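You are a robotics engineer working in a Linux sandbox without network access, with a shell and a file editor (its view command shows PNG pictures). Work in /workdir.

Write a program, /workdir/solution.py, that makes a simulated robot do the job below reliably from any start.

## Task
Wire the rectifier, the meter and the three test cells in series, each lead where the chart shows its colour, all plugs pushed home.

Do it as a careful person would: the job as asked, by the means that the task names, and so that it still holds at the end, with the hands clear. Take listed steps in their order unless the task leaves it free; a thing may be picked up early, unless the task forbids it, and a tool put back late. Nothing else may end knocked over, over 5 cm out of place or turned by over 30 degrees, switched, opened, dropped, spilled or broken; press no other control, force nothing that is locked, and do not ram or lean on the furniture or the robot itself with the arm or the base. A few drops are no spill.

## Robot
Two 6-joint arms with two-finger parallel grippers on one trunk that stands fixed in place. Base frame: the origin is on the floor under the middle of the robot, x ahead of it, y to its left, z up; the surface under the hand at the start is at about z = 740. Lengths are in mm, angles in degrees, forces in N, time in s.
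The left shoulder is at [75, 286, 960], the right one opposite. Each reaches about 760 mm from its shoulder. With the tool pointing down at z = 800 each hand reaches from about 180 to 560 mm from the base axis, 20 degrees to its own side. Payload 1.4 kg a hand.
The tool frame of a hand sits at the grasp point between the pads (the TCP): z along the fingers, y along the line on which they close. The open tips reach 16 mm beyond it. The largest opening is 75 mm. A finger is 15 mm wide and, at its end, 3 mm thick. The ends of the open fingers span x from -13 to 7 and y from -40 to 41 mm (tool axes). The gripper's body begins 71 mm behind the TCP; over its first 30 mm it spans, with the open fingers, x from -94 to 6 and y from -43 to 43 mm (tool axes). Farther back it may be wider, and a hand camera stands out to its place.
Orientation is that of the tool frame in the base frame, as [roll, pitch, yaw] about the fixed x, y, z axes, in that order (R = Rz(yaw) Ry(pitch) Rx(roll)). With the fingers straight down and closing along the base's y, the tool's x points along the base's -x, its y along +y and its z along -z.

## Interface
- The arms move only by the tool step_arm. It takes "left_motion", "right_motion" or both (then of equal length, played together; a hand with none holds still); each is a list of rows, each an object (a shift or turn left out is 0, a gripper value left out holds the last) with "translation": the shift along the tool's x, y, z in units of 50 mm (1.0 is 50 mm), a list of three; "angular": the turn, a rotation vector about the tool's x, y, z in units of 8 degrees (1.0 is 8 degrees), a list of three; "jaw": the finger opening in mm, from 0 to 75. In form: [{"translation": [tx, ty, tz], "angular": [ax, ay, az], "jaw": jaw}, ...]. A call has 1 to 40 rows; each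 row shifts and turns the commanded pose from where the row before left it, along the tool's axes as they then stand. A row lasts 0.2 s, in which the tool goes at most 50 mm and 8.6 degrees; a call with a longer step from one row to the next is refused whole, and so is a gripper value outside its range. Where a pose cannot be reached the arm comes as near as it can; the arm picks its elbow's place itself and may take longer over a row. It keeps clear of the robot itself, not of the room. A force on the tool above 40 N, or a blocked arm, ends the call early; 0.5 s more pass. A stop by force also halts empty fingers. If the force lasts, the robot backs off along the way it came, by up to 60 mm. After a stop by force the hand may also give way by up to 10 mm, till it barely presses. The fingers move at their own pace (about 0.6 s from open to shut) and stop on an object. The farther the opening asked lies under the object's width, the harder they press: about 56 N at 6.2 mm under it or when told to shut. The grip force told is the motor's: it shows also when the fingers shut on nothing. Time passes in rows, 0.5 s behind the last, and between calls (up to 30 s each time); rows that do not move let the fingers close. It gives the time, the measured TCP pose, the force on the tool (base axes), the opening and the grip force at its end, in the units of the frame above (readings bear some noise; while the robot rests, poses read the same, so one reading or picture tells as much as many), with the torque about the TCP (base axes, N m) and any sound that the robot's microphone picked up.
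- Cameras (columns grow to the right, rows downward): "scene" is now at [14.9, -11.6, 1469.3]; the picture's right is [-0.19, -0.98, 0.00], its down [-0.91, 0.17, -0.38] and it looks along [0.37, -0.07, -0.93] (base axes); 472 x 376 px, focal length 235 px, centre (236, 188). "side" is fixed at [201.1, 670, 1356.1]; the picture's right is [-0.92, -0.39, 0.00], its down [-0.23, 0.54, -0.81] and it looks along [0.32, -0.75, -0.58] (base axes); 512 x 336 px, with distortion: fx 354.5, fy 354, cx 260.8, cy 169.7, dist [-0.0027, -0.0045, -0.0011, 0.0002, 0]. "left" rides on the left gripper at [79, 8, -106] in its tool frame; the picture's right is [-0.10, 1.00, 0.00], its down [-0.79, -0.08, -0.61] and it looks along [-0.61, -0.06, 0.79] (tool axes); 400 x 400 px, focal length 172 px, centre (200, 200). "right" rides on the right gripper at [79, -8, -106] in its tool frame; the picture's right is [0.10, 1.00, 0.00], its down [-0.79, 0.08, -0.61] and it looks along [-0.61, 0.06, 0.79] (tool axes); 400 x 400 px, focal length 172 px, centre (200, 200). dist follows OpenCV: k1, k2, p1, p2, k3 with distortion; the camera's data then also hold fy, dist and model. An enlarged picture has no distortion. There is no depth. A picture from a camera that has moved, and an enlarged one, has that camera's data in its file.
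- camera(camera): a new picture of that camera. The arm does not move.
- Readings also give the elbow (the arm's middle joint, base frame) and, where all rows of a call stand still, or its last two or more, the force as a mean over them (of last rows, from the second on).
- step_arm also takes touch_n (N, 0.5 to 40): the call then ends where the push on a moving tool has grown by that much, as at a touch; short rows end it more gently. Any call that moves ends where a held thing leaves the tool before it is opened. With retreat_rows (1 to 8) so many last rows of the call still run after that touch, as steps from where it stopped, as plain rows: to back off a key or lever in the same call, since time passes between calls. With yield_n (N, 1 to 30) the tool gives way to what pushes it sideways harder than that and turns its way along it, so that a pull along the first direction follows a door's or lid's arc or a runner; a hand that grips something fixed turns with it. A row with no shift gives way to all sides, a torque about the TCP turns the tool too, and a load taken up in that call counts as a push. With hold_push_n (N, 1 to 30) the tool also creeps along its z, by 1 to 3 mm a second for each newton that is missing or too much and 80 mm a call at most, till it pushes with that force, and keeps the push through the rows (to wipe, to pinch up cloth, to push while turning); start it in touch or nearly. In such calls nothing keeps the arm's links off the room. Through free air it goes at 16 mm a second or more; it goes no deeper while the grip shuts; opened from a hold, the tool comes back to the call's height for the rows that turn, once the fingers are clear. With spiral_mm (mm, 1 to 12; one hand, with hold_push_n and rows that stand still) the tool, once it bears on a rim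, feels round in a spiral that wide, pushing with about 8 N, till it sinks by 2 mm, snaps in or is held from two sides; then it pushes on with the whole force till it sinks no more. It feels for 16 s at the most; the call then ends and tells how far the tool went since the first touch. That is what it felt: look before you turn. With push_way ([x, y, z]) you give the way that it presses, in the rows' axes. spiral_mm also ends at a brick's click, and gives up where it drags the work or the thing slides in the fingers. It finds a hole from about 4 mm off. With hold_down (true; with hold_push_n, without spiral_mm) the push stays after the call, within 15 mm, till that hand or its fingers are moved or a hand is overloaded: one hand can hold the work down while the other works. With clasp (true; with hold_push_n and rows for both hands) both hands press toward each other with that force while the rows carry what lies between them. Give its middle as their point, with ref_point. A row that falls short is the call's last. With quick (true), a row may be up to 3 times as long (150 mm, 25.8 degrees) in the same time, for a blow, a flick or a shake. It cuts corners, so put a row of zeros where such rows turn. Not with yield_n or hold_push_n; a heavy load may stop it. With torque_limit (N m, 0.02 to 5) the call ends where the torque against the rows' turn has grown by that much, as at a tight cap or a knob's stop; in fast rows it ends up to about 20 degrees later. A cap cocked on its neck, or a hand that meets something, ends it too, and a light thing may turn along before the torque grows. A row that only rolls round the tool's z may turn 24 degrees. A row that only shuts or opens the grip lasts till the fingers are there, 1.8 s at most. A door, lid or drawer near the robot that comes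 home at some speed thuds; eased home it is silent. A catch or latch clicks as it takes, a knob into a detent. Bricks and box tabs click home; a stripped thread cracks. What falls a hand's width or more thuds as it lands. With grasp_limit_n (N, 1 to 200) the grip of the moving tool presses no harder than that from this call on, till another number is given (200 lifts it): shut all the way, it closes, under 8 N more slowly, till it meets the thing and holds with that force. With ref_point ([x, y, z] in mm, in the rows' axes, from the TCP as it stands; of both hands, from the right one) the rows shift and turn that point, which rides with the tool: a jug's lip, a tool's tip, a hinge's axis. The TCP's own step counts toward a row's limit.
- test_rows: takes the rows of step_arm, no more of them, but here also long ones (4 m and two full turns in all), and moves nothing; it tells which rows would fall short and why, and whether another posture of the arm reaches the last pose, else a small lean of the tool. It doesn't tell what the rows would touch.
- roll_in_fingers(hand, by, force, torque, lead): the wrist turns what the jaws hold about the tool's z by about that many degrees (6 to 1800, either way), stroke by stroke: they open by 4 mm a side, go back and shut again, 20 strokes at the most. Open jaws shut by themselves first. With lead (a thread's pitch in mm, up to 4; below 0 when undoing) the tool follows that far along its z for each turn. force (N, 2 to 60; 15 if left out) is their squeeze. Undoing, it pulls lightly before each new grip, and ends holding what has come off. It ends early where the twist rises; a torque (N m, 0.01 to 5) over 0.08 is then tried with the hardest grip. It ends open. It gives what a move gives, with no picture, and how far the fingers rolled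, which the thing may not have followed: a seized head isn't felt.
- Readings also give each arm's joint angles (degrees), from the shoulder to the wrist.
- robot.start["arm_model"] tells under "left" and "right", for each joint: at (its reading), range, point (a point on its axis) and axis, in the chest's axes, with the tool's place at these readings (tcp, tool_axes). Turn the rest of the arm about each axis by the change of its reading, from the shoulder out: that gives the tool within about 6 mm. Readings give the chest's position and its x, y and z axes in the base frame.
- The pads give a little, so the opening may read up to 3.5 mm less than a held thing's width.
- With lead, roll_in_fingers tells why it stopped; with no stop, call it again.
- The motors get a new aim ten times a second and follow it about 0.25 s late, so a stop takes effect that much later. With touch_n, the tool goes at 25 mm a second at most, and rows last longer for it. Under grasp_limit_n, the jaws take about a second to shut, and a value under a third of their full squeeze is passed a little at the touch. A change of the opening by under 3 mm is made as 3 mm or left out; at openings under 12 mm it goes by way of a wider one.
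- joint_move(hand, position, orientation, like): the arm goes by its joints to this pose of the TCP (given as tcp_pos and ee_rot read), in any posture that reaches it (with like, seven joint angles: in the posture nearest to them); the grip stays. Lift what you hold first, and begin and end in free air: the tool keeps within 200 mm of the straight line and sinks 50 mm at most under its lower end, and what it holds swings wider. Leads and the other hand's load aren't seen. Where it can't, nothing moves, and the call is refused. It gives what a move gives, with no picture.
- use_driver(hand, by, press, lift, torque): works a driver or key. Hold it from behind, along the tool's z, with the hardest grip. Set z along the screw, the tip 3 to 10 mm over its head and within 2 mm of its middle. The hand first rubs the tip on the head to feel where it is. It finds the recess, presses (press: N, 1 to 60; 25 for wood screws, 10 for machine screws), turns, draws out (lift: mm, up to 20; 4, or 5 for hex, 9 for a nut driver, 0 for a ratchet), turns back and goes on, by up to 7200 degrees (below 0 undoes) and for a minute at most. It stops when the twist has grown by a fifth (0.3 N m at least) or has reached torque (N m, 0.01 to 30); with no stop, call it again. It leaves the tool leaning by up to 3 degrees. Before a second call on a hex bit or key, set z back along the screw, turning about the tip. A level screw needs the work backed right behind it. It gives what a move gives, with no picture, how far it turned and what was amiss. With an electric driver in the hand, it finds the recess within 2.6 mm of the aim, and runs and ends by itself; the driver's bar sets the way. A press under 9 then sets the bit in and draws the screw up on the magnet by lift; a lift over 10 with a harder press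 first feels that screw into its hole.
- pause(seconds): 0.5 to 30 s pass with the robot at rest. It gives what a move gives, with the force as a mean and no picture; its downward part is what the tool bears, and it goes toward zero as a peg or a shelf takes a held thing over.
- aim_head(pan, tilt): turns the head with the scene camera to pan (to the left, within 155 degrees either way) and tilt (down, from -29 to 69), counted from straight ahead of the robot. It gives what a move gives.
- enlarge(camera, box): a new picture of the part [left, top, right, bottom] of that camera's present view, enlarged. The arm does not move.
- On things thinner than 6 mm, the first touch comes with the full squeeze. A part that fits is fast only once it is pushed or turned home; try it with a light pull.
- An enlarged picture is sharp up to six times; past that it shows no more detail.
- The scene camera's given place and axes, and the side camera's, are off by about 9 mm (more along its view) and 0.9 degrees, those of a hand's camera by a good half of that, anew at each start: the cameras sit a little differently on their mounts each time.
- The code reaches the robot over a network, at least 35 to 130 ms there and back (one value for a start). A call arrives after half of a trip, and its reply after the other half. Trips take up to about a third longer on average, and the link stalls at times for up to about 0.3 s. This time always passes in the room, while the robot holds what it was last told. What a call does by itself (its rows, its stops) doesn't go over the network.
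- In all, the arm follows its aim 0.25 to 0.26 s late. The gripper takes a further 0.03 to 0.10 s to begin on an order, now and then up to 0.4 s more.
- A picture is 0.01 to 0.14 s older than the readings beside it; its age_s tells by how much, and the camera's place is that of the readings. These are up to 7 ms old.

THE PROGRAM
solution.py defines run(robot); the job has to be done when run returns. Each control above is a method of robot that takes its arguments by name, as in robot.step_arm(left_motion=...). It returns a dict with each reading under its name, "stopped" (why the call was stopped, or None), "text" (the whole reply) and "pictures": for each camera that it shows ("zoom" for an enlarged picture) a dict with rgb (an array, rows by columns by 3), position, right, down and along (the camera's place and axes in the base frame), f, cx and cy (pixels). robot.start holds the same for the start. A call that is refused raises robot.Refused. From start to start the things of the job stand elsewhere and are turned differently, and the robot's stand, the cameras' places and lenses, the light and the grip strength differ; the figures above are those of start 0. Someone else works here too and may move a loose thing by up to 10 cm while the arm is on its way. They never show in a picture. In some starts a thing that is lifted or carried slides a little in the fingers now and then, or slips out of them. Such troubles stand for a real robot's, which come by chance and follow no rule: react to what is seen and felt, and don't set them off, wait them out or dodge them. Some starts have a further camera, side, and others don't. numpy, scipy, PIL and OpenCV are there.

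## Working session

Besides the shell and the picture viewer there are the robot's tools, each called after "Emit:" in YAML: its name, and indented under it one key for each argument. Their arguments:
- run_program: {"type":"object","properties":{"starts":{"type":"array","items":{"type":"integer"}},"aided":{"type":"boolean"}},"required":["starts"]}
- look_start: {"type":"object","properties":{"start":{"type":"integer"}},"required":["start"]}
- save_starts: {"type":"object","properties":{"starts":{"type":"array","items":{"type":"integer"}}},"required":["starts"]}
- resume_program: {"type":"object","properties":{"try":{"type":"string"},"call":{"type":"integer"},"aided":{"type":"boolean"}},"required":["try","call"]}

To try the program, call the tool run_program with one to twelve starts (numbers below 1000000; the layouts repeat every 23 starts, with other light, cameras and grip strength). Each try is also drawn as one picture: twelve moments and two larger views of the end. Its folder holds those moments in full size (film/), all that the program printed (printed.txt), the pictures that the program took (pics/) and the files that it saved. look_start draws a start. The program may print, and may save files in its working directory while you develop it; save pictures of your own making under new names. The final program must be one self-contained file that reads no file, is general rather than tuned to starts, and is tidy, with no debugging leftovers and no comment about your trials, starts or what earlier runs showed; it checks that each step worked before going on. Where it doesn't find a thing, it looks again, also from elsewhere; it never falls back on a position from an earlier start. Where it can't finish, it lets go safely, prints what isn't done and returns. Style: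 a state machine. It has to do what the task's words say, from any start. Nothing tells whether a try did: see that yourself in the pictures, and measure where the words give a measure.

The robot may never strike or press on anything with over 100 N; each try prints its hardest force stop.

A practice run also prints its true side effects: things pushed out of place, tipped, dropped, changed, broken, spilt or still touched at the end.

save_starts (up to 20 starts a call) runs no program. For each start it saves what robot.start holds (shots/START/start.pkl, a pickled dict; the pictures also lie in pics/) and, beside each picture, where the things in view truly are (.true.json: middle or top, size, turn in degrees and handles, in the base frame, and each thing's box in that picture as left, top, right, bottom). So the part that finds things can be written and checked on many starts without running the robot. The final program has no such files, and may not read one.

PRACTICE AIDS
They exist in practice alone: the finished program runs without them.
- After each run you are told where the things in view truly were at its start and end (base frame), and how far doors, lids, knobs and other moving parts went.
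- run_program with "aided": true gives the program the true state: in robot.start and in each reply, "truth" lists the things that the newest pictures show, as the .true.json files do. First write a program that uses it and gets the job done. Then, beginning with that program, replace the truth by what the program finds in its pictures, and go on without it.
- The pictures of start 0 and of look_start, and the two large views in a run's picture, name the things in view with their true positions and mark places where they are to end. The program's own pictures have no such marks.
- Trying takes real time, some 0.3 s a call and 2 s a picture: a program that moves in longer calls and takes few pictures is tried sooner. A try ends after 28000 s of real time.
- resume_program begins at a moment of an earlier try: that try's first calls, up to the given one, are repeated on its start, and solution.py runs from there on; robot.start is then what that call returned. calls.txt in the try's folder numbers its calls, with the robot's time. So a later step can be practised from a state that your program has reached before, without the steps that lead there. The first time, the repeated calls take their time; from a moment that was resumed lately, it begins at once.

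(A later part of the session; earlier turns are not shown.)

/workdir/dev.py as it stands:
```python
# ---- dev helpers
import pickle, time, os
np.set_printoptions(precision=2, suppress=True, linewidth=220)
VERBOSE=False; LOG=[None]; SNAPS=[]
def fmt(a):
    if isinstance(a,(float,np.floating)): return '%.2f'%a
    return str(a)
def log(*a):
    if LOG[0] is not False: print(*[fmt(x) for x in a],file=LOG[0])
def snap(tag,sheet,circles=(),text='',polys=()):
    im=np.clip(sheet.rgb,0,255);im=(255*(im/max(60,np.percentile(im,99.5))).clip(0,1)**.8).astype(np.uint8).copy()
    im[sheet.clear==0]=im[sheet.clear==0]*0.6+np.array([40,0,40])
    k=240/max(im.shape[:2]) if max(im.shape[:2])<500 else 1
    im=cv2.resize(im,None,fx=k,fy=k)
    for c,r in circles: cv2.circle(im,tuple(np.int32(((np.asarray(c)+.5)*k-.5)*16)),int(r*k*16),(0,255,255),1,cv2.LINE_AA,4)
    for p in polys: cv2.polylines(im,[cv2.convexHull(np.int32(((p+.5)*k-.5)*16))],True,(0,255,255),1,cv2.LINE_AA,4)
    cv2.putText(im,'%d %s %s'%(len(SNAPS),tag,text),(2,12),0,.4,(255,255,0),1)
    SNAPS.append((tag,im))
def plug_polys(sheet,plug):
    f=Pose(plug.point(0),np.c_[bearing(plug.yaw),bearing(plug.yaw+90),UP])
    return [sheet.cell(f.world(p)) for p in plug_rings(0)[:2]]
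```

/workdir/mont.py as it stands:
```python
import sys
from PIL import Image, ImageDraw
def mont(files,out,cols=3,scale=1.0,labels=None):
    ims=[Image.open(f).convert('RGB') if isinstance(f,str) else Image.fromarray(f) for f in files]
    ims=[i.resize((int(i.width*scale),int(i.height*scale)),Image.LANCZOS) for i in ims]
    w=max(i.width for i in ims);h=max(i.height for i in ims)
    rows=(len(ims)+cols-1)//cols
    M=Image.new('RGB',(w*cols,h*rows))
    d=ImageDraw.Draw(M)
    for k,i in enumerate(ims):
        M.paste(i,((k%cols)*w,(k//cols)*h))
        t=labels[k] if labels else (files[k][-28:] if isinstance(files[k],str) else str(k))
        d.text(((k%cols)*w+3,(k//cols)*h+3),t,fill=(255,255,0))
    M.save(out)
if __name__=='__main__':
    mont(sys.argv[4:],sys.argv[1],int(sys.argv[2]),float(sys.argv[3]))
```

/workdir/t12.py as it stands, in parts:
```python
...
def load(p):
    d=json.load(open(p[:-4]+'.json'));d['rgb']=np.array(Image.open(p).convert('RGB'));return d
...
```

```bash
cd /workdir && python3 - <<'EOF'
import pickle,numpy as np,cv2,glob
from mont import mont
ims=[]
for d in sorted(glob.glob('runs/017_*'))[1:]:
  D=pickle.load(open(d+'/fric.pkl','rb'))
  for h in(0,1):
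    for j in range(6):
        im=np.full((260,260,3),255,np.uint8)
        c=np.array([x[1][j] for x in D]);q=np.array([x[2][h][j] for x in D])
        f=lambda x,y:(int(130+x*60),int(130-y*130))
        cv2.line(im,(0,130),(260,130),(200,200,200));cv2.line(im,(130,0),(130,260),(200,200,200))
        for k in range(1,len(D)):
            col=(0,0,0) if k<42 else (255,0,0) if D[k][0]==1 else (0,0,255)
            cv2.circle(im,f(c[k]-q[k-1],c[k]-q[k]),2,col,-1)
        ims.append(im)
mont(ims,'v/a.png',6,1)
D=pickle.load(open('runs/017_start9/fric.pkl','rb'))
np.set_printoptions(precision=2,suppress=True,linewidth=250)
print(np.array([x[1][0] for x in D[:30]]))
for j in range(6): print(np.array([x[1][j]-x[2][1][j] for x in D[:30]]))
EOF
```

```text
[ 0.    0.    0.    0.15  0.3   0.45  0.6   0.75  0.9   1.05  1.2   1.35  1.5   1.65  1.8   1.65  1.5   1.35  1.2   1.05  0.9   0.75  0.6   0.45  0.3   0.15 -0.    0.15  0.3   0.45]
[-0.57 -0.55 -0.56 -0.38 -0.16 -0.13  0.14  0.19  0.19  0.33  0.09  0.18  0.16  0.07  0.16  0.17  0.05  0.01 -0.13 -0.05 -0.06 -0.08 -0.08 -0.19 -0.29 -0.24 -0.37 -0.33 -0.1  -0.04]
[-0.08 -0.07 -0.06  0.15  0.14  0.19 -0.04 -0.02  0.1   0.15  0.14  0.05  0.2   0.32  0.43  0.32  0.08 -0.01 -0.2  -0.25 -0.12 -0.19 -0.13 -0.19 -0.21 -0.2  -0.25  0.22  0.3   0.39]
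[ 0.5   0.49  0.46 -0.18 -0.   -0.05  0.03  0.17  0.28 -0.02 -0.03 -0.29 -0.08 -0.19 -0.08 -0.26  0.11 -0.03  0.1   0.03 -0.05 -0.04 -0.21 -0.28 -0.01 -0.06 -0.02 -0.16 -0.02  0.  ]
[-0.5  -0.49 -0.47  0.11 -0.14  0.05  0.04  0.02 -0.05  0.24  0.38  0.1   0.16  0.14  0.13  0.03 -0.36 -0.22 -0.53 -0.6  -0.35 -0.5  -0.04 -0.23 -0.41 -0.56 -0.46 -0.17 -0.22 -0.11]
[-0.24 -0.23 -0.23 -0.02  0.15  0.15  0.05  0.24  0.14  0.36  0.13  0.27  0.33  0.14  0.18  0.21  0.01 -0.04 -0.27  0.03 -0.17 -0.22 -0.24 -0.3  -0.49 -0.16 -0.31 -0.28 -0.    0.12]
[-0.51 -0.49 -0.5  -0.31 -0.06  0.02 -0.11  0.06  0.11  0.25  0.25  0.3   0.31 -0.    0.13  0.13 -0.12 -0.2  -0.4  -0.06 -0.11 -0.27 -0.05 -0.13 -0.3  -0.23 -0.33 -0.23 -0.08  0.04]
```

View /workdir/v/a.png

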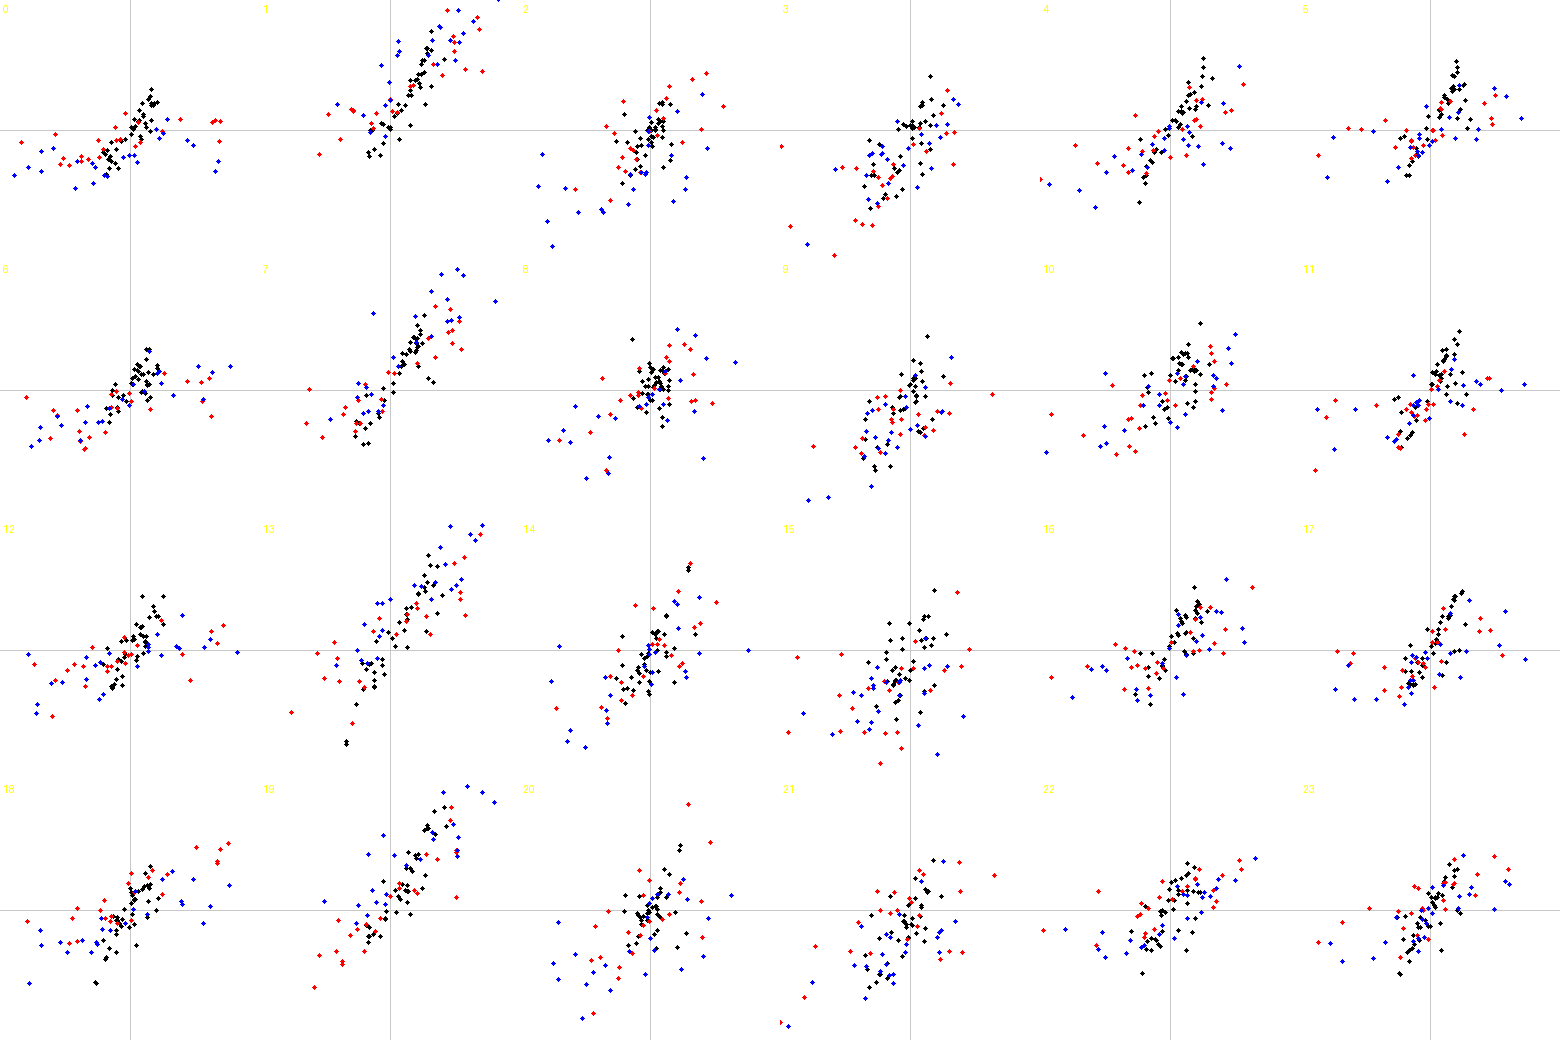

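```bash
cd /workdir && wc -l src/*.py && cat build.py ed.py && cat src/a_geometry.py
```

```text
  183 src/a_geometry.py
  362 src/b_vision.py
  227 src/c_motion.py
  232 src/d_plan.py
  383 src/e_job.py
 1387 total
import sys,glob,re
text=''.join(open(f).read() for f in sorted(glob.glob('src/[a-e]_*.py')))
if sys.argv[1:2]==['final']:
    text=''.join(l for l in text.splitlines(True) if not l.rstrip().endswith('# dev'))
    text=re.sub(r'\n{4,}','\n\n\n',text)
else:
    text+=open('dev.py').read()+open('devrun.py').read()+''.join(open(f).read() for f in sys.argv[1:])
open('solution.py','w').write(text);compile(text,'s','exec');print(len(text.splitlines()),'lines')
import glob
def sub(old,new,count=1):
    hits=[f for f in glob.glob('src/*.py')+['devrun.py','dev.py'] if old in open(f).read()]
    assert len(hits)==1,(hits,old)
    t=open(hits[0]).read();assert count is None or t.count(old)==count,(t.count(old),old)
    open(hits[0],'w').write(t.replace(old,new))
def between(a,b,new):
    hits=[f for f in glob.glob('src/*.py') if a in open(f).read()]
    assert len(hits)==1,(hits,a)
    t=open(hits[0]).read();i=t.index(a);j=t.index(b,i+len(a)) if b else len(t)
    open(hits[0],'w').write(t[:i]+new+t[j:])
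"""Wires the rectifier, the meter and the three test cells in series, as the chart shows.

The head camera finds the sockets, reads the chart and surveys the leads. The hand cameras guide
each grasp and steer each pin into its hole. A plug counts as home once it has snapped in and is
seen in its socket. Lengths are in mm, angles in degrees and forces in N unless noted.
"""
import itertools
from dataclasses import dataclass, replace
from enum import Enum, auto

import cv2
import numpy as np
from scipy.optimize import least_squares, linear_sum_assignment
from scipy.spatial import ConvexHull
from scipy.spatial.transform import Rotation

UP = np.array([0.0, 0.0, 1.0])
TABLE_Z = 740.0

# The sockets, from left to right: their names, the colour of their discs, their spacing.
SOCKET_NAMES = ("rectifier -", "rectifier +", "meter IN", "meter OUT", "cell A +", "cell A -",
                "cell B +", "cell B -", "cell C +", "cell C -")
SOCKET_DISCS = ("black", "red", "grey", "grey", "red", "black", "red", "black", "red", "black")
SOCKET_SPACING = np.array([0.0, 70, 175, 235, 345, 405, 485, 545, 625, 685])
ROW_MIDDLE = SOCKET_SPACING[-1] / 2
SOCKET_Z = TABLE_Z + 40
DISC_RADIUS = 9.0
HOLE_RADIUS = 2.2

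# A plug, measured back from the tip of its pin, and a short lead's U.
COLOURS = ("red", "yellow", "green", "blue", "black")
BODY_FRONT, BODY_REAR, SLEEVE_END = 18.0, 56.0, 70.0
BODY_RADIUS = 5.5
LYING_HEIGHT = 5.7
HOME_DEPTH = 16.0
LEAD_WIDTH = 82.0
LEAST_SCORE = 0.33

# One finger's outline as the hand camera sees it: tool x, distance from the pad's plane, tool z.
FINGER = np.array([[-35, 0.3, -30], [-12.8, 0, 9.5], [-5.2, 0, 16], [6, 0, 16.3], [6, 3.1, 16.3],
                   [6, 7.2, -8.4], [6, 18.1, -35]])
HAND_LENS = (172.0, np.array([400.0, 400.0]))  # focal length and picture size, in pixels


class Trouble(Exception):
    """A step did not work out."""


# ---------------------------------------------------------------------------------- geometry

def bearing(yaw):
    """The level unit vector at this angle from the base's x."""
    return np.array([np.cos(np.radians(yaw)), np.sin(np.radians(yaw)), 0.0])


def wrapped(angle):
    return (angle + 180.0) % 360.0 - 180.0


def unit(vectors):
    return vectors / np.linalg.norm(vectors, axis=-1, keepdims=True)


def orthonormal(columns):
    u, _, v = np.linalg.svd(np.array(columns, float).T)
    return u @ v


def tool_axes(yaw, tilt):
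    """The tool's axes with the fingers pointing down and leaning by tilt toward yaw."""
    return Rotation.from_euler("ZY", [yaw, -tilt], degrees=True).as_matrix() @ np.diag([-1.0, 1, -1])


@dataclass
class Pose:
    place: np.ndarray
    axes: np.ndarray

    def world(self, points):
        return self.place + np.asarray(points, float) @ self.axes.T

    def local(self, points):
        return (np.asarray(points, float) - self.place) @ self.axes

    def __matmul__(self, inner):
        return Pose(self.world(inner.place), self.axes @ inner.axes)

    def inverse(self):
        return Pose(-self.place @ self.axes, self.axes.T)

    def shifted(self, by):
        return Pose(self.place + by, self.axes)

    def raised_to(self, z):
        return self.shifted(max(0.0, z - self.place[2]) * UP)

    def turn_to(self, other):
        """The rotation vector (radians, own axes) that leads to the other pose."""
        return Rotation.from_matrix(self.axes.T @ other.axes).as_rotvec()

    @property
    def tilt(self):
        return np.degrees(np.arctan2(-self.axes[2, 0], -self.axes[2, 2]))


@dataclass
class Row:
    """The line of sockets: its left end, the way into the holes, and how it seems to slope."""
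    start: np.ndarray
    yaw: float
    slope: float = 0.0

    @property
    def inward(self):
        return bearing(self.yaw)

    @property
    def rightward(self):
        return bearing(self.yaw - 90)

    def point(self, along, depth=0.0, z=None):
        """The point so far to the right of the first socket and so far behind the panels."""
        point = self.start + along * (self.rightward + self.slope * UP) + depth * self.inward
        return point if z is None else np.array([point[0], point[1], z])

    def measure(self, points):
        """The reverse of point: (along, depth)."""
        offset = np.asarray(points, float) - self.start
        return offset @ self.rightward, offset @ self.inward

    def holes(self):
        return np.array([self.point(along) for along in SOCKET_SPACING])

    def frame(self):
        rightward = unit(self.rightward + self.slope * UP)
        return Pose(self.point(ROW_MIDDLE), np.c_[rightward, self.inward, np.cross(rightward, self.inward)])


@dataclass
class Plug:
    """A plug that lies level."""
    colour: str
    middle: np.ndarray
    yaw: float
    score: float = 0.0

    def point(self, behind_tip):
        return self.middle + ((BODY_FRONT + BODY_REAR) / 2 - behind_tip) * bearing(self.yaw)

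    @property
    def frame(self):
        """The plug's own axes (forward, left, up), placed at the tip."""
        return Pose(self.point(0), np.c_[bearing(self.yaw), bearing(self.yaw + 90), UP])

    def overlaps(self, other):
        forward, left, _ = (other.middle - self.middle) @ self.frame.axes
        return abs(forward) < 30 and abs(left) < 9


@dataclass
class Grip:
    """How a plug sits in a hand: its tip in tool axes, and the tool tilt at which it is level."""
    colour: str
    tip: np.ndarray
    tilt: float
    roll: float = 0.0

    @property
    def frame(self):
        """The plug's own axes (forward, left, up) in the tool's, placed at the tip."""
        return Pose(self.tip, tool_axes(0, self.tilt).T)


def plug_rings(roll):
    """Points round a plug in its own axes: of the six-sided body, the sleeve and the cord's end."""
    def ring(behind_tip, radius, corners):
        angles = np.radians(roll + np.arange(corners) * 360 / corners)
        return np.c_[np.full(corners, -behind_tip), radius * np.cos(angles), radius * np.sin(angles)]
    return (np.vstack([ring(BODY_FRONT, BODY_RADIUS, 6), ring(BODY_REAR, BODY_RADIUS, 6)]),
            np.vstack([ring(BODY_REAR, 3.8, 12), ring(SLEEVE_END, 2.6, 12)]),
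            np.vstack([ring(SLEEVE_END, 3.6, 12), ring(SLEEVE_END + 6, 4.5, 12)]))
```

```bash
cd /workdir && cat src/b_vision.py
```

```text
# ---------------------------------------------------------------------------------- pictures

class View:
    """A picture, the camera that took it, and which of its pixels are not hidden by the hand."""

    def __init__(self, picture):
        self.rgb = np.asarray(picture["rgb"], np.float32)
        self.camera = Pose(np.array(picture["position"], float),
                           orthonormal([picture["right"], picture["down"], picture["along"]]))
        self.focal = picture["f"]
        self.centre = np.array([picture["cx"], picture["cy"]]) - 0.5
        self.clear = np.ones(self.rgb.shape[:2], np.float32)
        self.tool = None

    @property
    def lens(self):
        return self.focal, np.array(self.rgb.shape[1::-1], float)

    def pixel(self, points):
        local = self.camera.local(points)
        return local[..., :2] / np.maximum(local[..., 2:], 1.0) * self.focal + self.centre

    def hide(self, outline, margin):
        """Marks a polygon, widened by so many pixels, as hidden."""
        corners = [np.int32(np.round(outline))]
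        cv2.fillPoly(self.clear, corners, 0)
        cv2.polylines(self.clear, corners, True, 0, max(1, int(round(2 * margin))))


def zoom_box(camera, lens, points):
    """The part of a camera's picture, of the picture's own shape, that holds these points."""
    focal, size = lens
    local = camera.local(points)
    pixels = np.clip(local[:, :2] / np.maximum(local[:, 2:], 1.0) * focal + size / 2, 0, size)
    half = size / 2 * np.clip((np.ptp(pixels, axis=0) / size).max(), 1 / 6, 1)
    middle = np.clip((pixels.min(axis=0) + pixels.max(axis=0)) / 2, half, size - half)
    return [int(round(edge)) for edge in (*(middle - half), *(middle + half))]


class Sheet:
    """A flat piece of the world, redrawn true to scale from pictures of one camera."""

    def __init__(self, views, middle, across, down, size, step):
        self.eye, self.step = views[0].camera.place, step
        self.middle, self.span = np.asarray(middle, float), np.array([across, down])
        half = np.ceil(np.asarray(size) / 2 / step).astype(int)
        self.centre = half.astype(float)
        grid = self.place(np.stack(np.meshgrid(np.arange(2 * half[0] + 1), np.arange(2 * half[1] + 1)), -1))
        self.rgb = np.zeros(grid.shape, np.float32)
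        self.clear = np.zeros(grid.shape[:2], np.float32)
        for view in views:
            where = view.pixel(grid).astype(np.float32)
            rgb = cv2.remap(view.rgb, where, None, cv2.INTER_LINEAR, borderMode=cv2.BORDER_REPLICATE)
            clear = cv2.remap(view.clear, where, None, cv2.INTER_LINEAR) > 0.99
            both = clear & (self.clear > 0)
            if both.sum() > 200:
                rgb *= np.median((self.rgb[both] + 4) / (rgb[both] + 4), axis=0)
            fresh = self.clear == 0
            self.rgb[fresh], self.clear[fresh] = rgb[fresh], clear[fresh]

    def place(self, cells):
        return self.middle + (np.asarray(cells) - self.centre) @ self.span * self.step

    def cell(self, points):
        """Where on the sheet the camera sees these points."""
        normal = np.cross(*self.span)
        rays = np.asarray(points, float) - self.eye
        met = self.eye + rays * ((self.middle - self.eye) @ normal / (rays @ normal))[..., None]
        return (met - self.middle) @ self.span.T / self.step + self.centre


def blurred(image, sigma):
    return cv2.GaussianBlur(image, (0, 0), sigma)


def disc(radius):
    size = 2 * int(round(radius)) + 1
    return cv2.getStructuringElement(cv2.MORPH_ELLIPSE, (size, size))


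def tint(rgb, colour):
    """Rises by about one from the surroundings to a thing of this colour."""
    red, green, blue = np.moveaxis(np.log(rgb + 8), -1, 0)
    if colour == "grey":
        return (red - blue) / 0.6
    if colour == "black":
        brightest = np.maximum(np.maximum(red, green), blue)
        vividness = brightest - np.minimum(np.minimum(red, green), blue)
        return -brightest / 0.6 - 3 * np.clip(vividness - 0.5, 0, 0.5)
    excess = {"red": lambda: red - green - 0.40,
              "yellow": lambda: np.minimum(red, green) - blue - 0.34,
              "green": lambda: green - np.maximum(red, blue) - 0.12,
              "blue": lambda: blue - np.maximum(red, green) - 0.10}[colour]()
    return np.clip(excess / 0.45, 0, 1)


def stain(sheet, colour):
    """Between 0 and 1: how much each cell looks like a plug or cord of this colour."""
    rgb = blurred(sheet.rgb, 0.7)
    if colour != "black":
        return tint(rgb, colour) * sheet.clear
    light = np.log(rgb.max(axis=2) + 8)
    darkness = cv2.morphologyEx(light, cv2.MORPH_BLACKHAT, disc(14 / sheet.step))
    vivid = sum(tint(rgb, other) for other in COLOURS if other != colour)
    return np.clip((darkness - 0.3) / 0.4 - 3 * vivid, 0, 1) * sheet.clear


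def edges(sheet, colour, sigma):
    """The slopes (across, down) toward this colour, of about unit size at any clear edge."""
    cells = sigma / sheet.step
    image = blurred(tint(blurred(sheet.rgb, 0.7), colour), cells)
    slopes = np.stack(np.gradient(image)[::-1]) * (cells / 0.4)
    clear = cv2.erode(sheet.clear, disc(cells))
    return (slopes / np.sqrt((slopes ** 2).sum(0) + 0.4 ** 2) * clear).astype(np.float32)


def ring_contrast(image, clear, inner, outer, scale, spokes=24):
    """For each cell as a middle: how much the inner circle exceeds the outer, and the share seen."""
    total, seen = np.zeros_like(image), np.zeros_like(image)
    both = np.dstack([image, clear])
    for angle in np.arange(spokes) * 2 * np.pi / spokes:
        near, far = (cv2.warpAffine(both, np.array([[1, 0, -r * np.cos(angle)], [0, 1, -r * np.sin(angle)]]),
                                    image.shape[::-1]) for r in (inner, outer))
        visible = near[..., 1] * far[..., 1]
        step = near[..., 0] - far[..., 0]
        total += visible * step / (np.abs(step) + scale)
        seen += visible
    return total / spokes, seen / spokes


def disc_scores(sheet, colour, blur):
    """How well a socket's disc of this colour fits round each cell, and the share of its rim seen."""
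    image = blurred(tint(sheet.rgb, colour), blur / sheet.step)
    return ring_contrast(image, sheet.clear, (DISC_RADIUS - 1.3 * blur) / sheet.step,
                         (DISC_RADIUS + 1.3 * blur) / sheet.step, 0.3, 24 if blur > 0.6 else 48)


def peak(image, around=None, reach=0):
    """The highest value (within reach of a cell, if given) and where it lies, between the cells."""
    low = np.zeros(2, int)
    if around is not None:
        low = np.clip(np.round(around - reach).astype(int), 0, np.array(image.shape[::-1]) - 1)
        image = image[low[1]:low[1] + int(2 * reach) + 1, low[0]:low[0] + int(2 * reach) + 1]
    row, column = np.unravel_index(np.argmax(image), image.shape)
    cell = np.array([column, row], float)
    for k, (line, at) in enumerate(((image[row], column), (image[:, column], row))):
        if 0 < at < len(line) - 1:
            bend = 2 * line[at] - line[at - 1] - line[at + 1]
            cell[k] += (line[at + 1] - line[at - 1]) / (2 * bend + 1e-9)
    return float(image[row, column]), cell + low


def match_row(scores, offsets, scales, slopes, bends, reach):
    """Slides a row of marks, each with its own scores, within reach of a sheet's middle.

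    The row may be scaled, sloped and bent by perspective. Gives the best mean score and the cells.
    """
    pad = 2 * int(np.abs(offsets).max()) + max(reach)
    padded = [np.pad(cv2.dilate(score, disc(2)), pad) for score in scores]
    corner = np.array(scores[0].shape[::-1]) // 2 - reach
    best = (-np.inf, None)
    for scale, slope, bend in itertools.product(scales, slopes, bends):
        corners = corner + np.round(np.outer(offsets * scale / (1 + bend * offsets), [1, slope])).astype(int)
        total = sum(score[y:y + 2 * reach[1], x:x + 2 * reach[0]] for score, (x, y) in zip(padded, corners + pad))
        if total.max() / len(scores) > best[0]:
            value, cell = peak(total)
            best = (value / len(scores), corners + cell)
    return best


# ---------------------------------------------------------------------------------- finding things

def sight_sockets(views, guess, sockets, depths, bends, reach):
    """Looks for these sockets near a guessed row. Gives those found and the rays to them."""
    spacing = SOCKET_SPACING[sockets]
    about = spacing.mean()
    size = (2.3 * np.abs(spacing - about).max() + 2 * reach[0], 2 * reach[1] + 60)
    best = (-np.inf,)
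    for depth in depths:
        sheet = Sheet(views, guess.point(about, depth), guess.rightward, -UP, size, 1.0)
        by_colour = {colour: disc_scores(sheet, colour, 1.0)[0] for colour in set(SOCKET_DISCS)}
        scores = [np.maximum(by_colour[SOCKET_DISCS[k]] - 0.2, 0) for k in sockets]
        value, cells = match_row(scores, spacing - about, np.arange(0.91, 1.095, 0.015),
                                 np.arange(-0.135, 0.14, 0.015), bends, reach)
        if value > best[0]:
            best = (value, sheet, scores, cells)
    _, sheet, scores, cells = best
    values, cells = (np.array(part) for part in zip(*(peak(score, cell, 6) for score, cell in zip(scores, cells))))
    found = values > 0.22
    snap("sockets", sheet, [(cell, 12) for cell in cells[found]], str(values))  # dev
    return np.array(sockets)[found], unit(sheet.place(cells[found]) - sheet.eye)


def find_row(views, guess):
    """The row of sockets as the head camera sees it, or None."""
    found, rays = sight_sockets(views, guess, np.arange(len(SOCKET_NAMES)), (-70, 0, 70), [0], (170, 80))
    if len(found) < 8:
        return None

    def misfit(x):
        offsets = Row(x[:3], x[3], x[4]).holes()[found] - views[0].camera.place
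        return np.r_[np.cross(rays, offsets).ravel(), 0.03 * (x[3] - guess.yaw)]

    fit = least_squares(misfit, np.r_[guess.start, guess.yaw, 0.0], loss="soft_l1", f_scale=0.5)
    misses = np.linalg.norm(fit.fun[:-1].reshape(-1, 3), axis=1)
    log("row", found, fit.x, misses)  # dev
    return Row(fit.x[:3], fit.x[3], fit.x[4]) if (misses < 2.5).sum() >= 8 else None


def read_wiring(view, row):
    """Reads the chart behind the row: for each colour the two sockets it joins, or None."""
    sheet = Sheet([view], row.point(ROW_MIDDLE, 190, TABLE_Z + 270), row.rightward, -UP, (760, 320), 1.2)
    light = blurred(np.log(sheet.rgb.max(axis=2) + 8), 0.7)
    inside = ring_contrast(light, sheet.clear, 2.0, 5.7, 0.15)[0]
    outside = -ring_contrast(light, sheet.clear, 5.7, 9.0, 0.15)[0]
    rings = np.maximum(np.minimum(inside, outside), 0)
    value, cells = match_row([rings] * len(SOCKET_NAMES), (SOCKET_SPACING - ROW_MIDDLE) / sheet.step,
                             np.arange(0.54, 0.76, 0.007), np.arange(-0.08, 0.085, 0.01), [0], (140, 130))
    paper = np.median(cv2.getRectSubPix(sheet.rgb, (200, 100), tuple(cells.mean(axis=0))), axis=(0, 1))
    fits = np.zeros((len(cells), len(COLOURS)))
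    for k, cell in enumerate(cells):
        patch = cv2.getRectSubPix(sheet.rgb, (15, 9), tuple(cell + [0, 33 / sheet.step])).mean(axis=0)
        line = patch[np.argmin(patch.min(axis=1))] * 150 / paper
        fits[k, :-1] = [tint(line, colour) for colour in COLOURS[:-1]]
        fits[k, -1] = np.clip(2 - line.max() / 60, 0, 1) * (1 - fits[k].max())
    _, slots = linear_sum_assignment(np.repeat(fits, 2, axis=1), maximize=True)
    log("chart", value, fits[np.arange(len(cells)), slots // 2], np.sort(fits, 1)[:, -2].max(), slots // 2)  # dev
    if value < 0.2 or fits[np.arange(len(cells)), slots // 2].min() < 0.3:
        return None
    return {colour: tuple(int(k) for k in np.flatnonzero(slots // 2 == n)) for n, colour in enumerate(COLOURS)}


def outline_scores(sheet, slopes, frame, roll, reach):
    """How well the outline of a plug with these axes fits, for each shift on the sheet within reach."""
    shapes = [sheet.cell(frame.world(points)) for points in plug_rings(roll)]
    low = np.floor(np.vstack(shapes).min(axis=0)).astype(int) - 3
    size = np.ceil(np.vstack(shapes).max(axis=0)).astype(int) + 4 - low
    plug, cord = np.zeros(size[::-1], np.uint8), np.zeros(size[::-1], np.uint8)
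    for image, shape in zip((plug, plug, cord), shapes):
        hull = cv2.convexHull(np.int32(np.round((shape - low + 0.5) * 4 - 0.5)))
        fine = cv2.fillConvexPoly(np.zeros(4 * size[::-1], np.uint8), hull, 255)
        np.maximum(image, cv2.resize(fine, tuple(size), interpolation=cv2.INTER_AREA), out=image)
    normals = np.stack(np.gradient(plug.astype(np.float32))[::-1]) * (cord == 0)
    reach = np.round(np.asarray(reach) / sheet.step).astype(int)
    window = np.array([[1, 0, reach[0] - low[0]], [0, 1, reach[1] - low[1]]], float)
    total = sum(cv2.matchTemplate(cv2.warpAffine(slope, window, tuple(size + 2 * reach)), normal, cv2.TM_CCORR)
                for slope, normal in zip(slopes, normals))
    shifts = np.stack(np.meshgrid(*(np.arange(-n, n + 1) * sheet.step for n in reach)), -1)
    return total / np.hypot(*normals).sum(), shifts


class PlugFinder:
    """Finds the plugs of one colour that lie in the plane of a level sheet."""

    def __init__(self, sheet, colour, sigma):
        self.sheet, self.colour = sheet, colour
        self.stain, self.slopes = stain(sheet, colour), edges(sheet, colour, sigma)

    def fit(self, guess, reach, turn, pull=0.0):
        """The plug that fits best within reach and turn of a guess; pull favours the guess."""
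        sheet, best = self.sheet, replace(guess, score=-np.inf)
        for yaws in (np.arange(-turn, turn + 1, 6.0), np.arange(-3, 4, 1.5)):
            around = best
            for yaw in around.yaw + yaws:
                frame = replace(around, yaw=yaw).frame
                scores, shifts = outline_scores(sheet, self.slopes, frame, 0, (reach, reach))
                away = np.linalg.norm(around.middle - guess.middle + shifts @ sheet.span, axis=-1)
                score, cell = peak(scores - pull * (away + abs(wrapped(yaw - guess.yaw))))
                if score > best.score:
                    shift = shifts[0, 0] + cell * sheet.step
                    best = Plug(self.colour, around.middle + shift @ sheet.span, wrapped(yaw), score)
            reach = 3
        lines = best.frame.world([[[-behind, left, 0] for behind in range(22, 56, 4)] for left in (-3, 0, 3)])
        fill = cv2.remap(self.stain, np.float32(sheet.cell(lines)), None, cv2.INTER_LINEAR).mean(axis=1).min()
        log("   fill", self.colour, best.middle, best.yaw, best.score, fill) if VERBOSE else 0  # dev
        return replace(best, score=best.score * min(1.0, fill / 0.4))

    def search(self, allowed):
        """All plugs that lie on the allowed cells, the surest first."""
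        step = self.sheet.step
        filled = cv2.morphologyEx(self.stain, cv2.MORPH_CLOSE, disc(2.5 / step))
        bulk = blurred(cv2.erode(filled, disc(3 / step)), 5 / step) * allowed
        plugs = []
        for _ in range(12):
            value, cell = peak(bulk)
            if value < 0.03:
                break
            cv2.circle(bulk, tuple(np.int32(cell)), int(15 / step), 0, -1)
            plugs.append(self.fit(Plug(self.colour, self.sheet.place(cell), 0.0), 14, 177))
        distinct = []
        for plug in sorted(plugs, key=lambda plug: -plug.score):
            if plug.score > LEAST_SCORE and not any(plug.overlaps(other) for other in distinct):
                distinct.append(plug)
        return distinct


def finger_outlines(opening, points=FINGER):
    return [(points + [0, opening / 2, 0]) * [1, side, 1] for side in (1, -1)]


def find_camera_shift(shots):
    """How far a hand camera sits from its given place (tool axes), from (view, opening) pairs."""
    counts = (8, 4, 4, 3, 12, 10)
    points = np.vstack([np.linspace(a, b, n + 2)[1:-1] for a, b, n in zip(FINGER, FINGER[1:], counts)])
    ahead = points + 0.1 * np.repeat(unit(np.diff(FINGER, axis=0)), counts, axis=0)
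    best = np.zeros(3)
    for spacing, steps, width in ((2.0, 9, 1.6), (0.8, 3, 0.7), (0.3, 3, 0.4)):
        shifts = best + spacing * np.array(list(itertools.product(range(-steps, steps + 1), repeat=3)))
        scores = np.zeros(len(shifts))
        for view, opening in shots:
            light = blurred(np.log(view.rgb.max(axis=2) + 8), 1.0)
            for side, here, there in zip((1, -1), finger_outlines(opening, points), finger_outlines(opening, ahead)):
                pixels = view.pixel(view.tool.world(here - shifts[:, None]))
                along = unit(view.pixel(view.tool.world(there - shifts[:, None])) - pixels)
                outward = along[..., ::-1] * [side, -side] * width * view.focal / 140
                outer, inner = (cv2.remap(light, np.float32(pixels + sign * outward), None, cv2.INTER_LINEAR,
                                          borderMode=cv2.BORDER_REPLICATE) for sign in (1, -1))
                scores += np.tanh((outer - inner) / 0.5).mean(axis=1) / (2 * len(shots))
        best = shifts[np.argmax(scores)]
    log("camera", best, scores.max())  # dev
    return best if scores.max() > 0.2 else None


def fit_grip(view, grip, reach, turn):
    """Refits a held plug, within so much of a slide and a turn. Gives the grip and its score."""
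    best = (-np.inf, grip)
    forward, left, up = (view.tool.axes @ grip.frame.axes).T
    sheet = Sheet([view], view.tool.world(grip.tip) - 10 * up, left, -up, (40, 50 + 2 * reach), 0.2)
    slopes = edges(sheet, grip.colour, 0.35)
    for tilts in (np.arange(-turn, turn + 1, 2.0), np.arange(-1.5, 2, 0.75)):
        around = best[1]
        for tilt, roll in itertools.product(around.tilt + tilts, (0, 30)):
            trial = replace(around, tilt=tilt, roll=roll)
            pinch = np.array([-38.0, 0, 0])
            trial.tip = trial.tip + around.frame.world(pinch) - trial.frame.world(pinch)
            frame = Pose(view.tool.world(trial.tip), view.tool.axes @ trial.frame.axes)
            scores, shifts = outline_scores(sheet, slopes, frame, roll, (2, reach))
            score, cell = peak(scores - 0.002 * (np.linalg.norm(shifts, axis=-1) + abs(tilt - grip.tilt)))
            if score > best[0]:
                shift = (shifts[0, 0] + cell * sheet.step) @ sheet.span
                best = (score, replace(trial, tip=trial.tip + shift @ view.tool.axes))
        reach = 1.5
    snap("grip", sheet, text="%.2f" % best[0], polys=[sheet.cell((view.tool @ best[1].frame).world(p)) for p in plug_rings(best[1].roll)[:2]])  # dev
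    return best[1], best[0]


def find_hole(view, grip, guess, yaw, colour, reach):
    """Finds a socket's hole, seen past the held plug, within reach of a guess. None if it is hidden."""
    for points in plug_rings(grip.roll):
        pixels = view.pixel(view.tool.world(grip.frame.world(points)))
        view.hide(cv2.convexHull(np.float32(pixels))[:, 0], 0.5 * view.focal / 155)
    size = 2 * (reach + DISC_RADIUS + 2)
    sheet = Sheet([view], guess, bearing(yaw - 90), -UP, (size, size), 0.2)
    rim, rim_seen = disc_scores(sheet, colour, 0.45)
    light = blurred(np.log(sheet.rgb.max(axis=2) + 8), 0.25 / sheet.step)
    hole, hole_seen = ring_contrast(-light, sheet.clear, (HOLE_RADIUS - 0.5) / sheet.step,
                                    (HOLE_RADIUS + 0.45) / sheet.step, 0.3)
    score, cell = peak(rim - 0.3 * rim_seen + 0.3 * (hole - 0.3 * hole_seen), sheet.centre, reach / sheet.step)
    snap("hole", sheet, [(cell, DISC_RADIUS / sheet.step), (cell, HOLE_RADIUS / sheet.step), (sheet.cell(view.tool.world(grip.tip)), 2)], "%.3f" % score)  # dev
    return sheet.place(cell) if score > 0.03 else None
```

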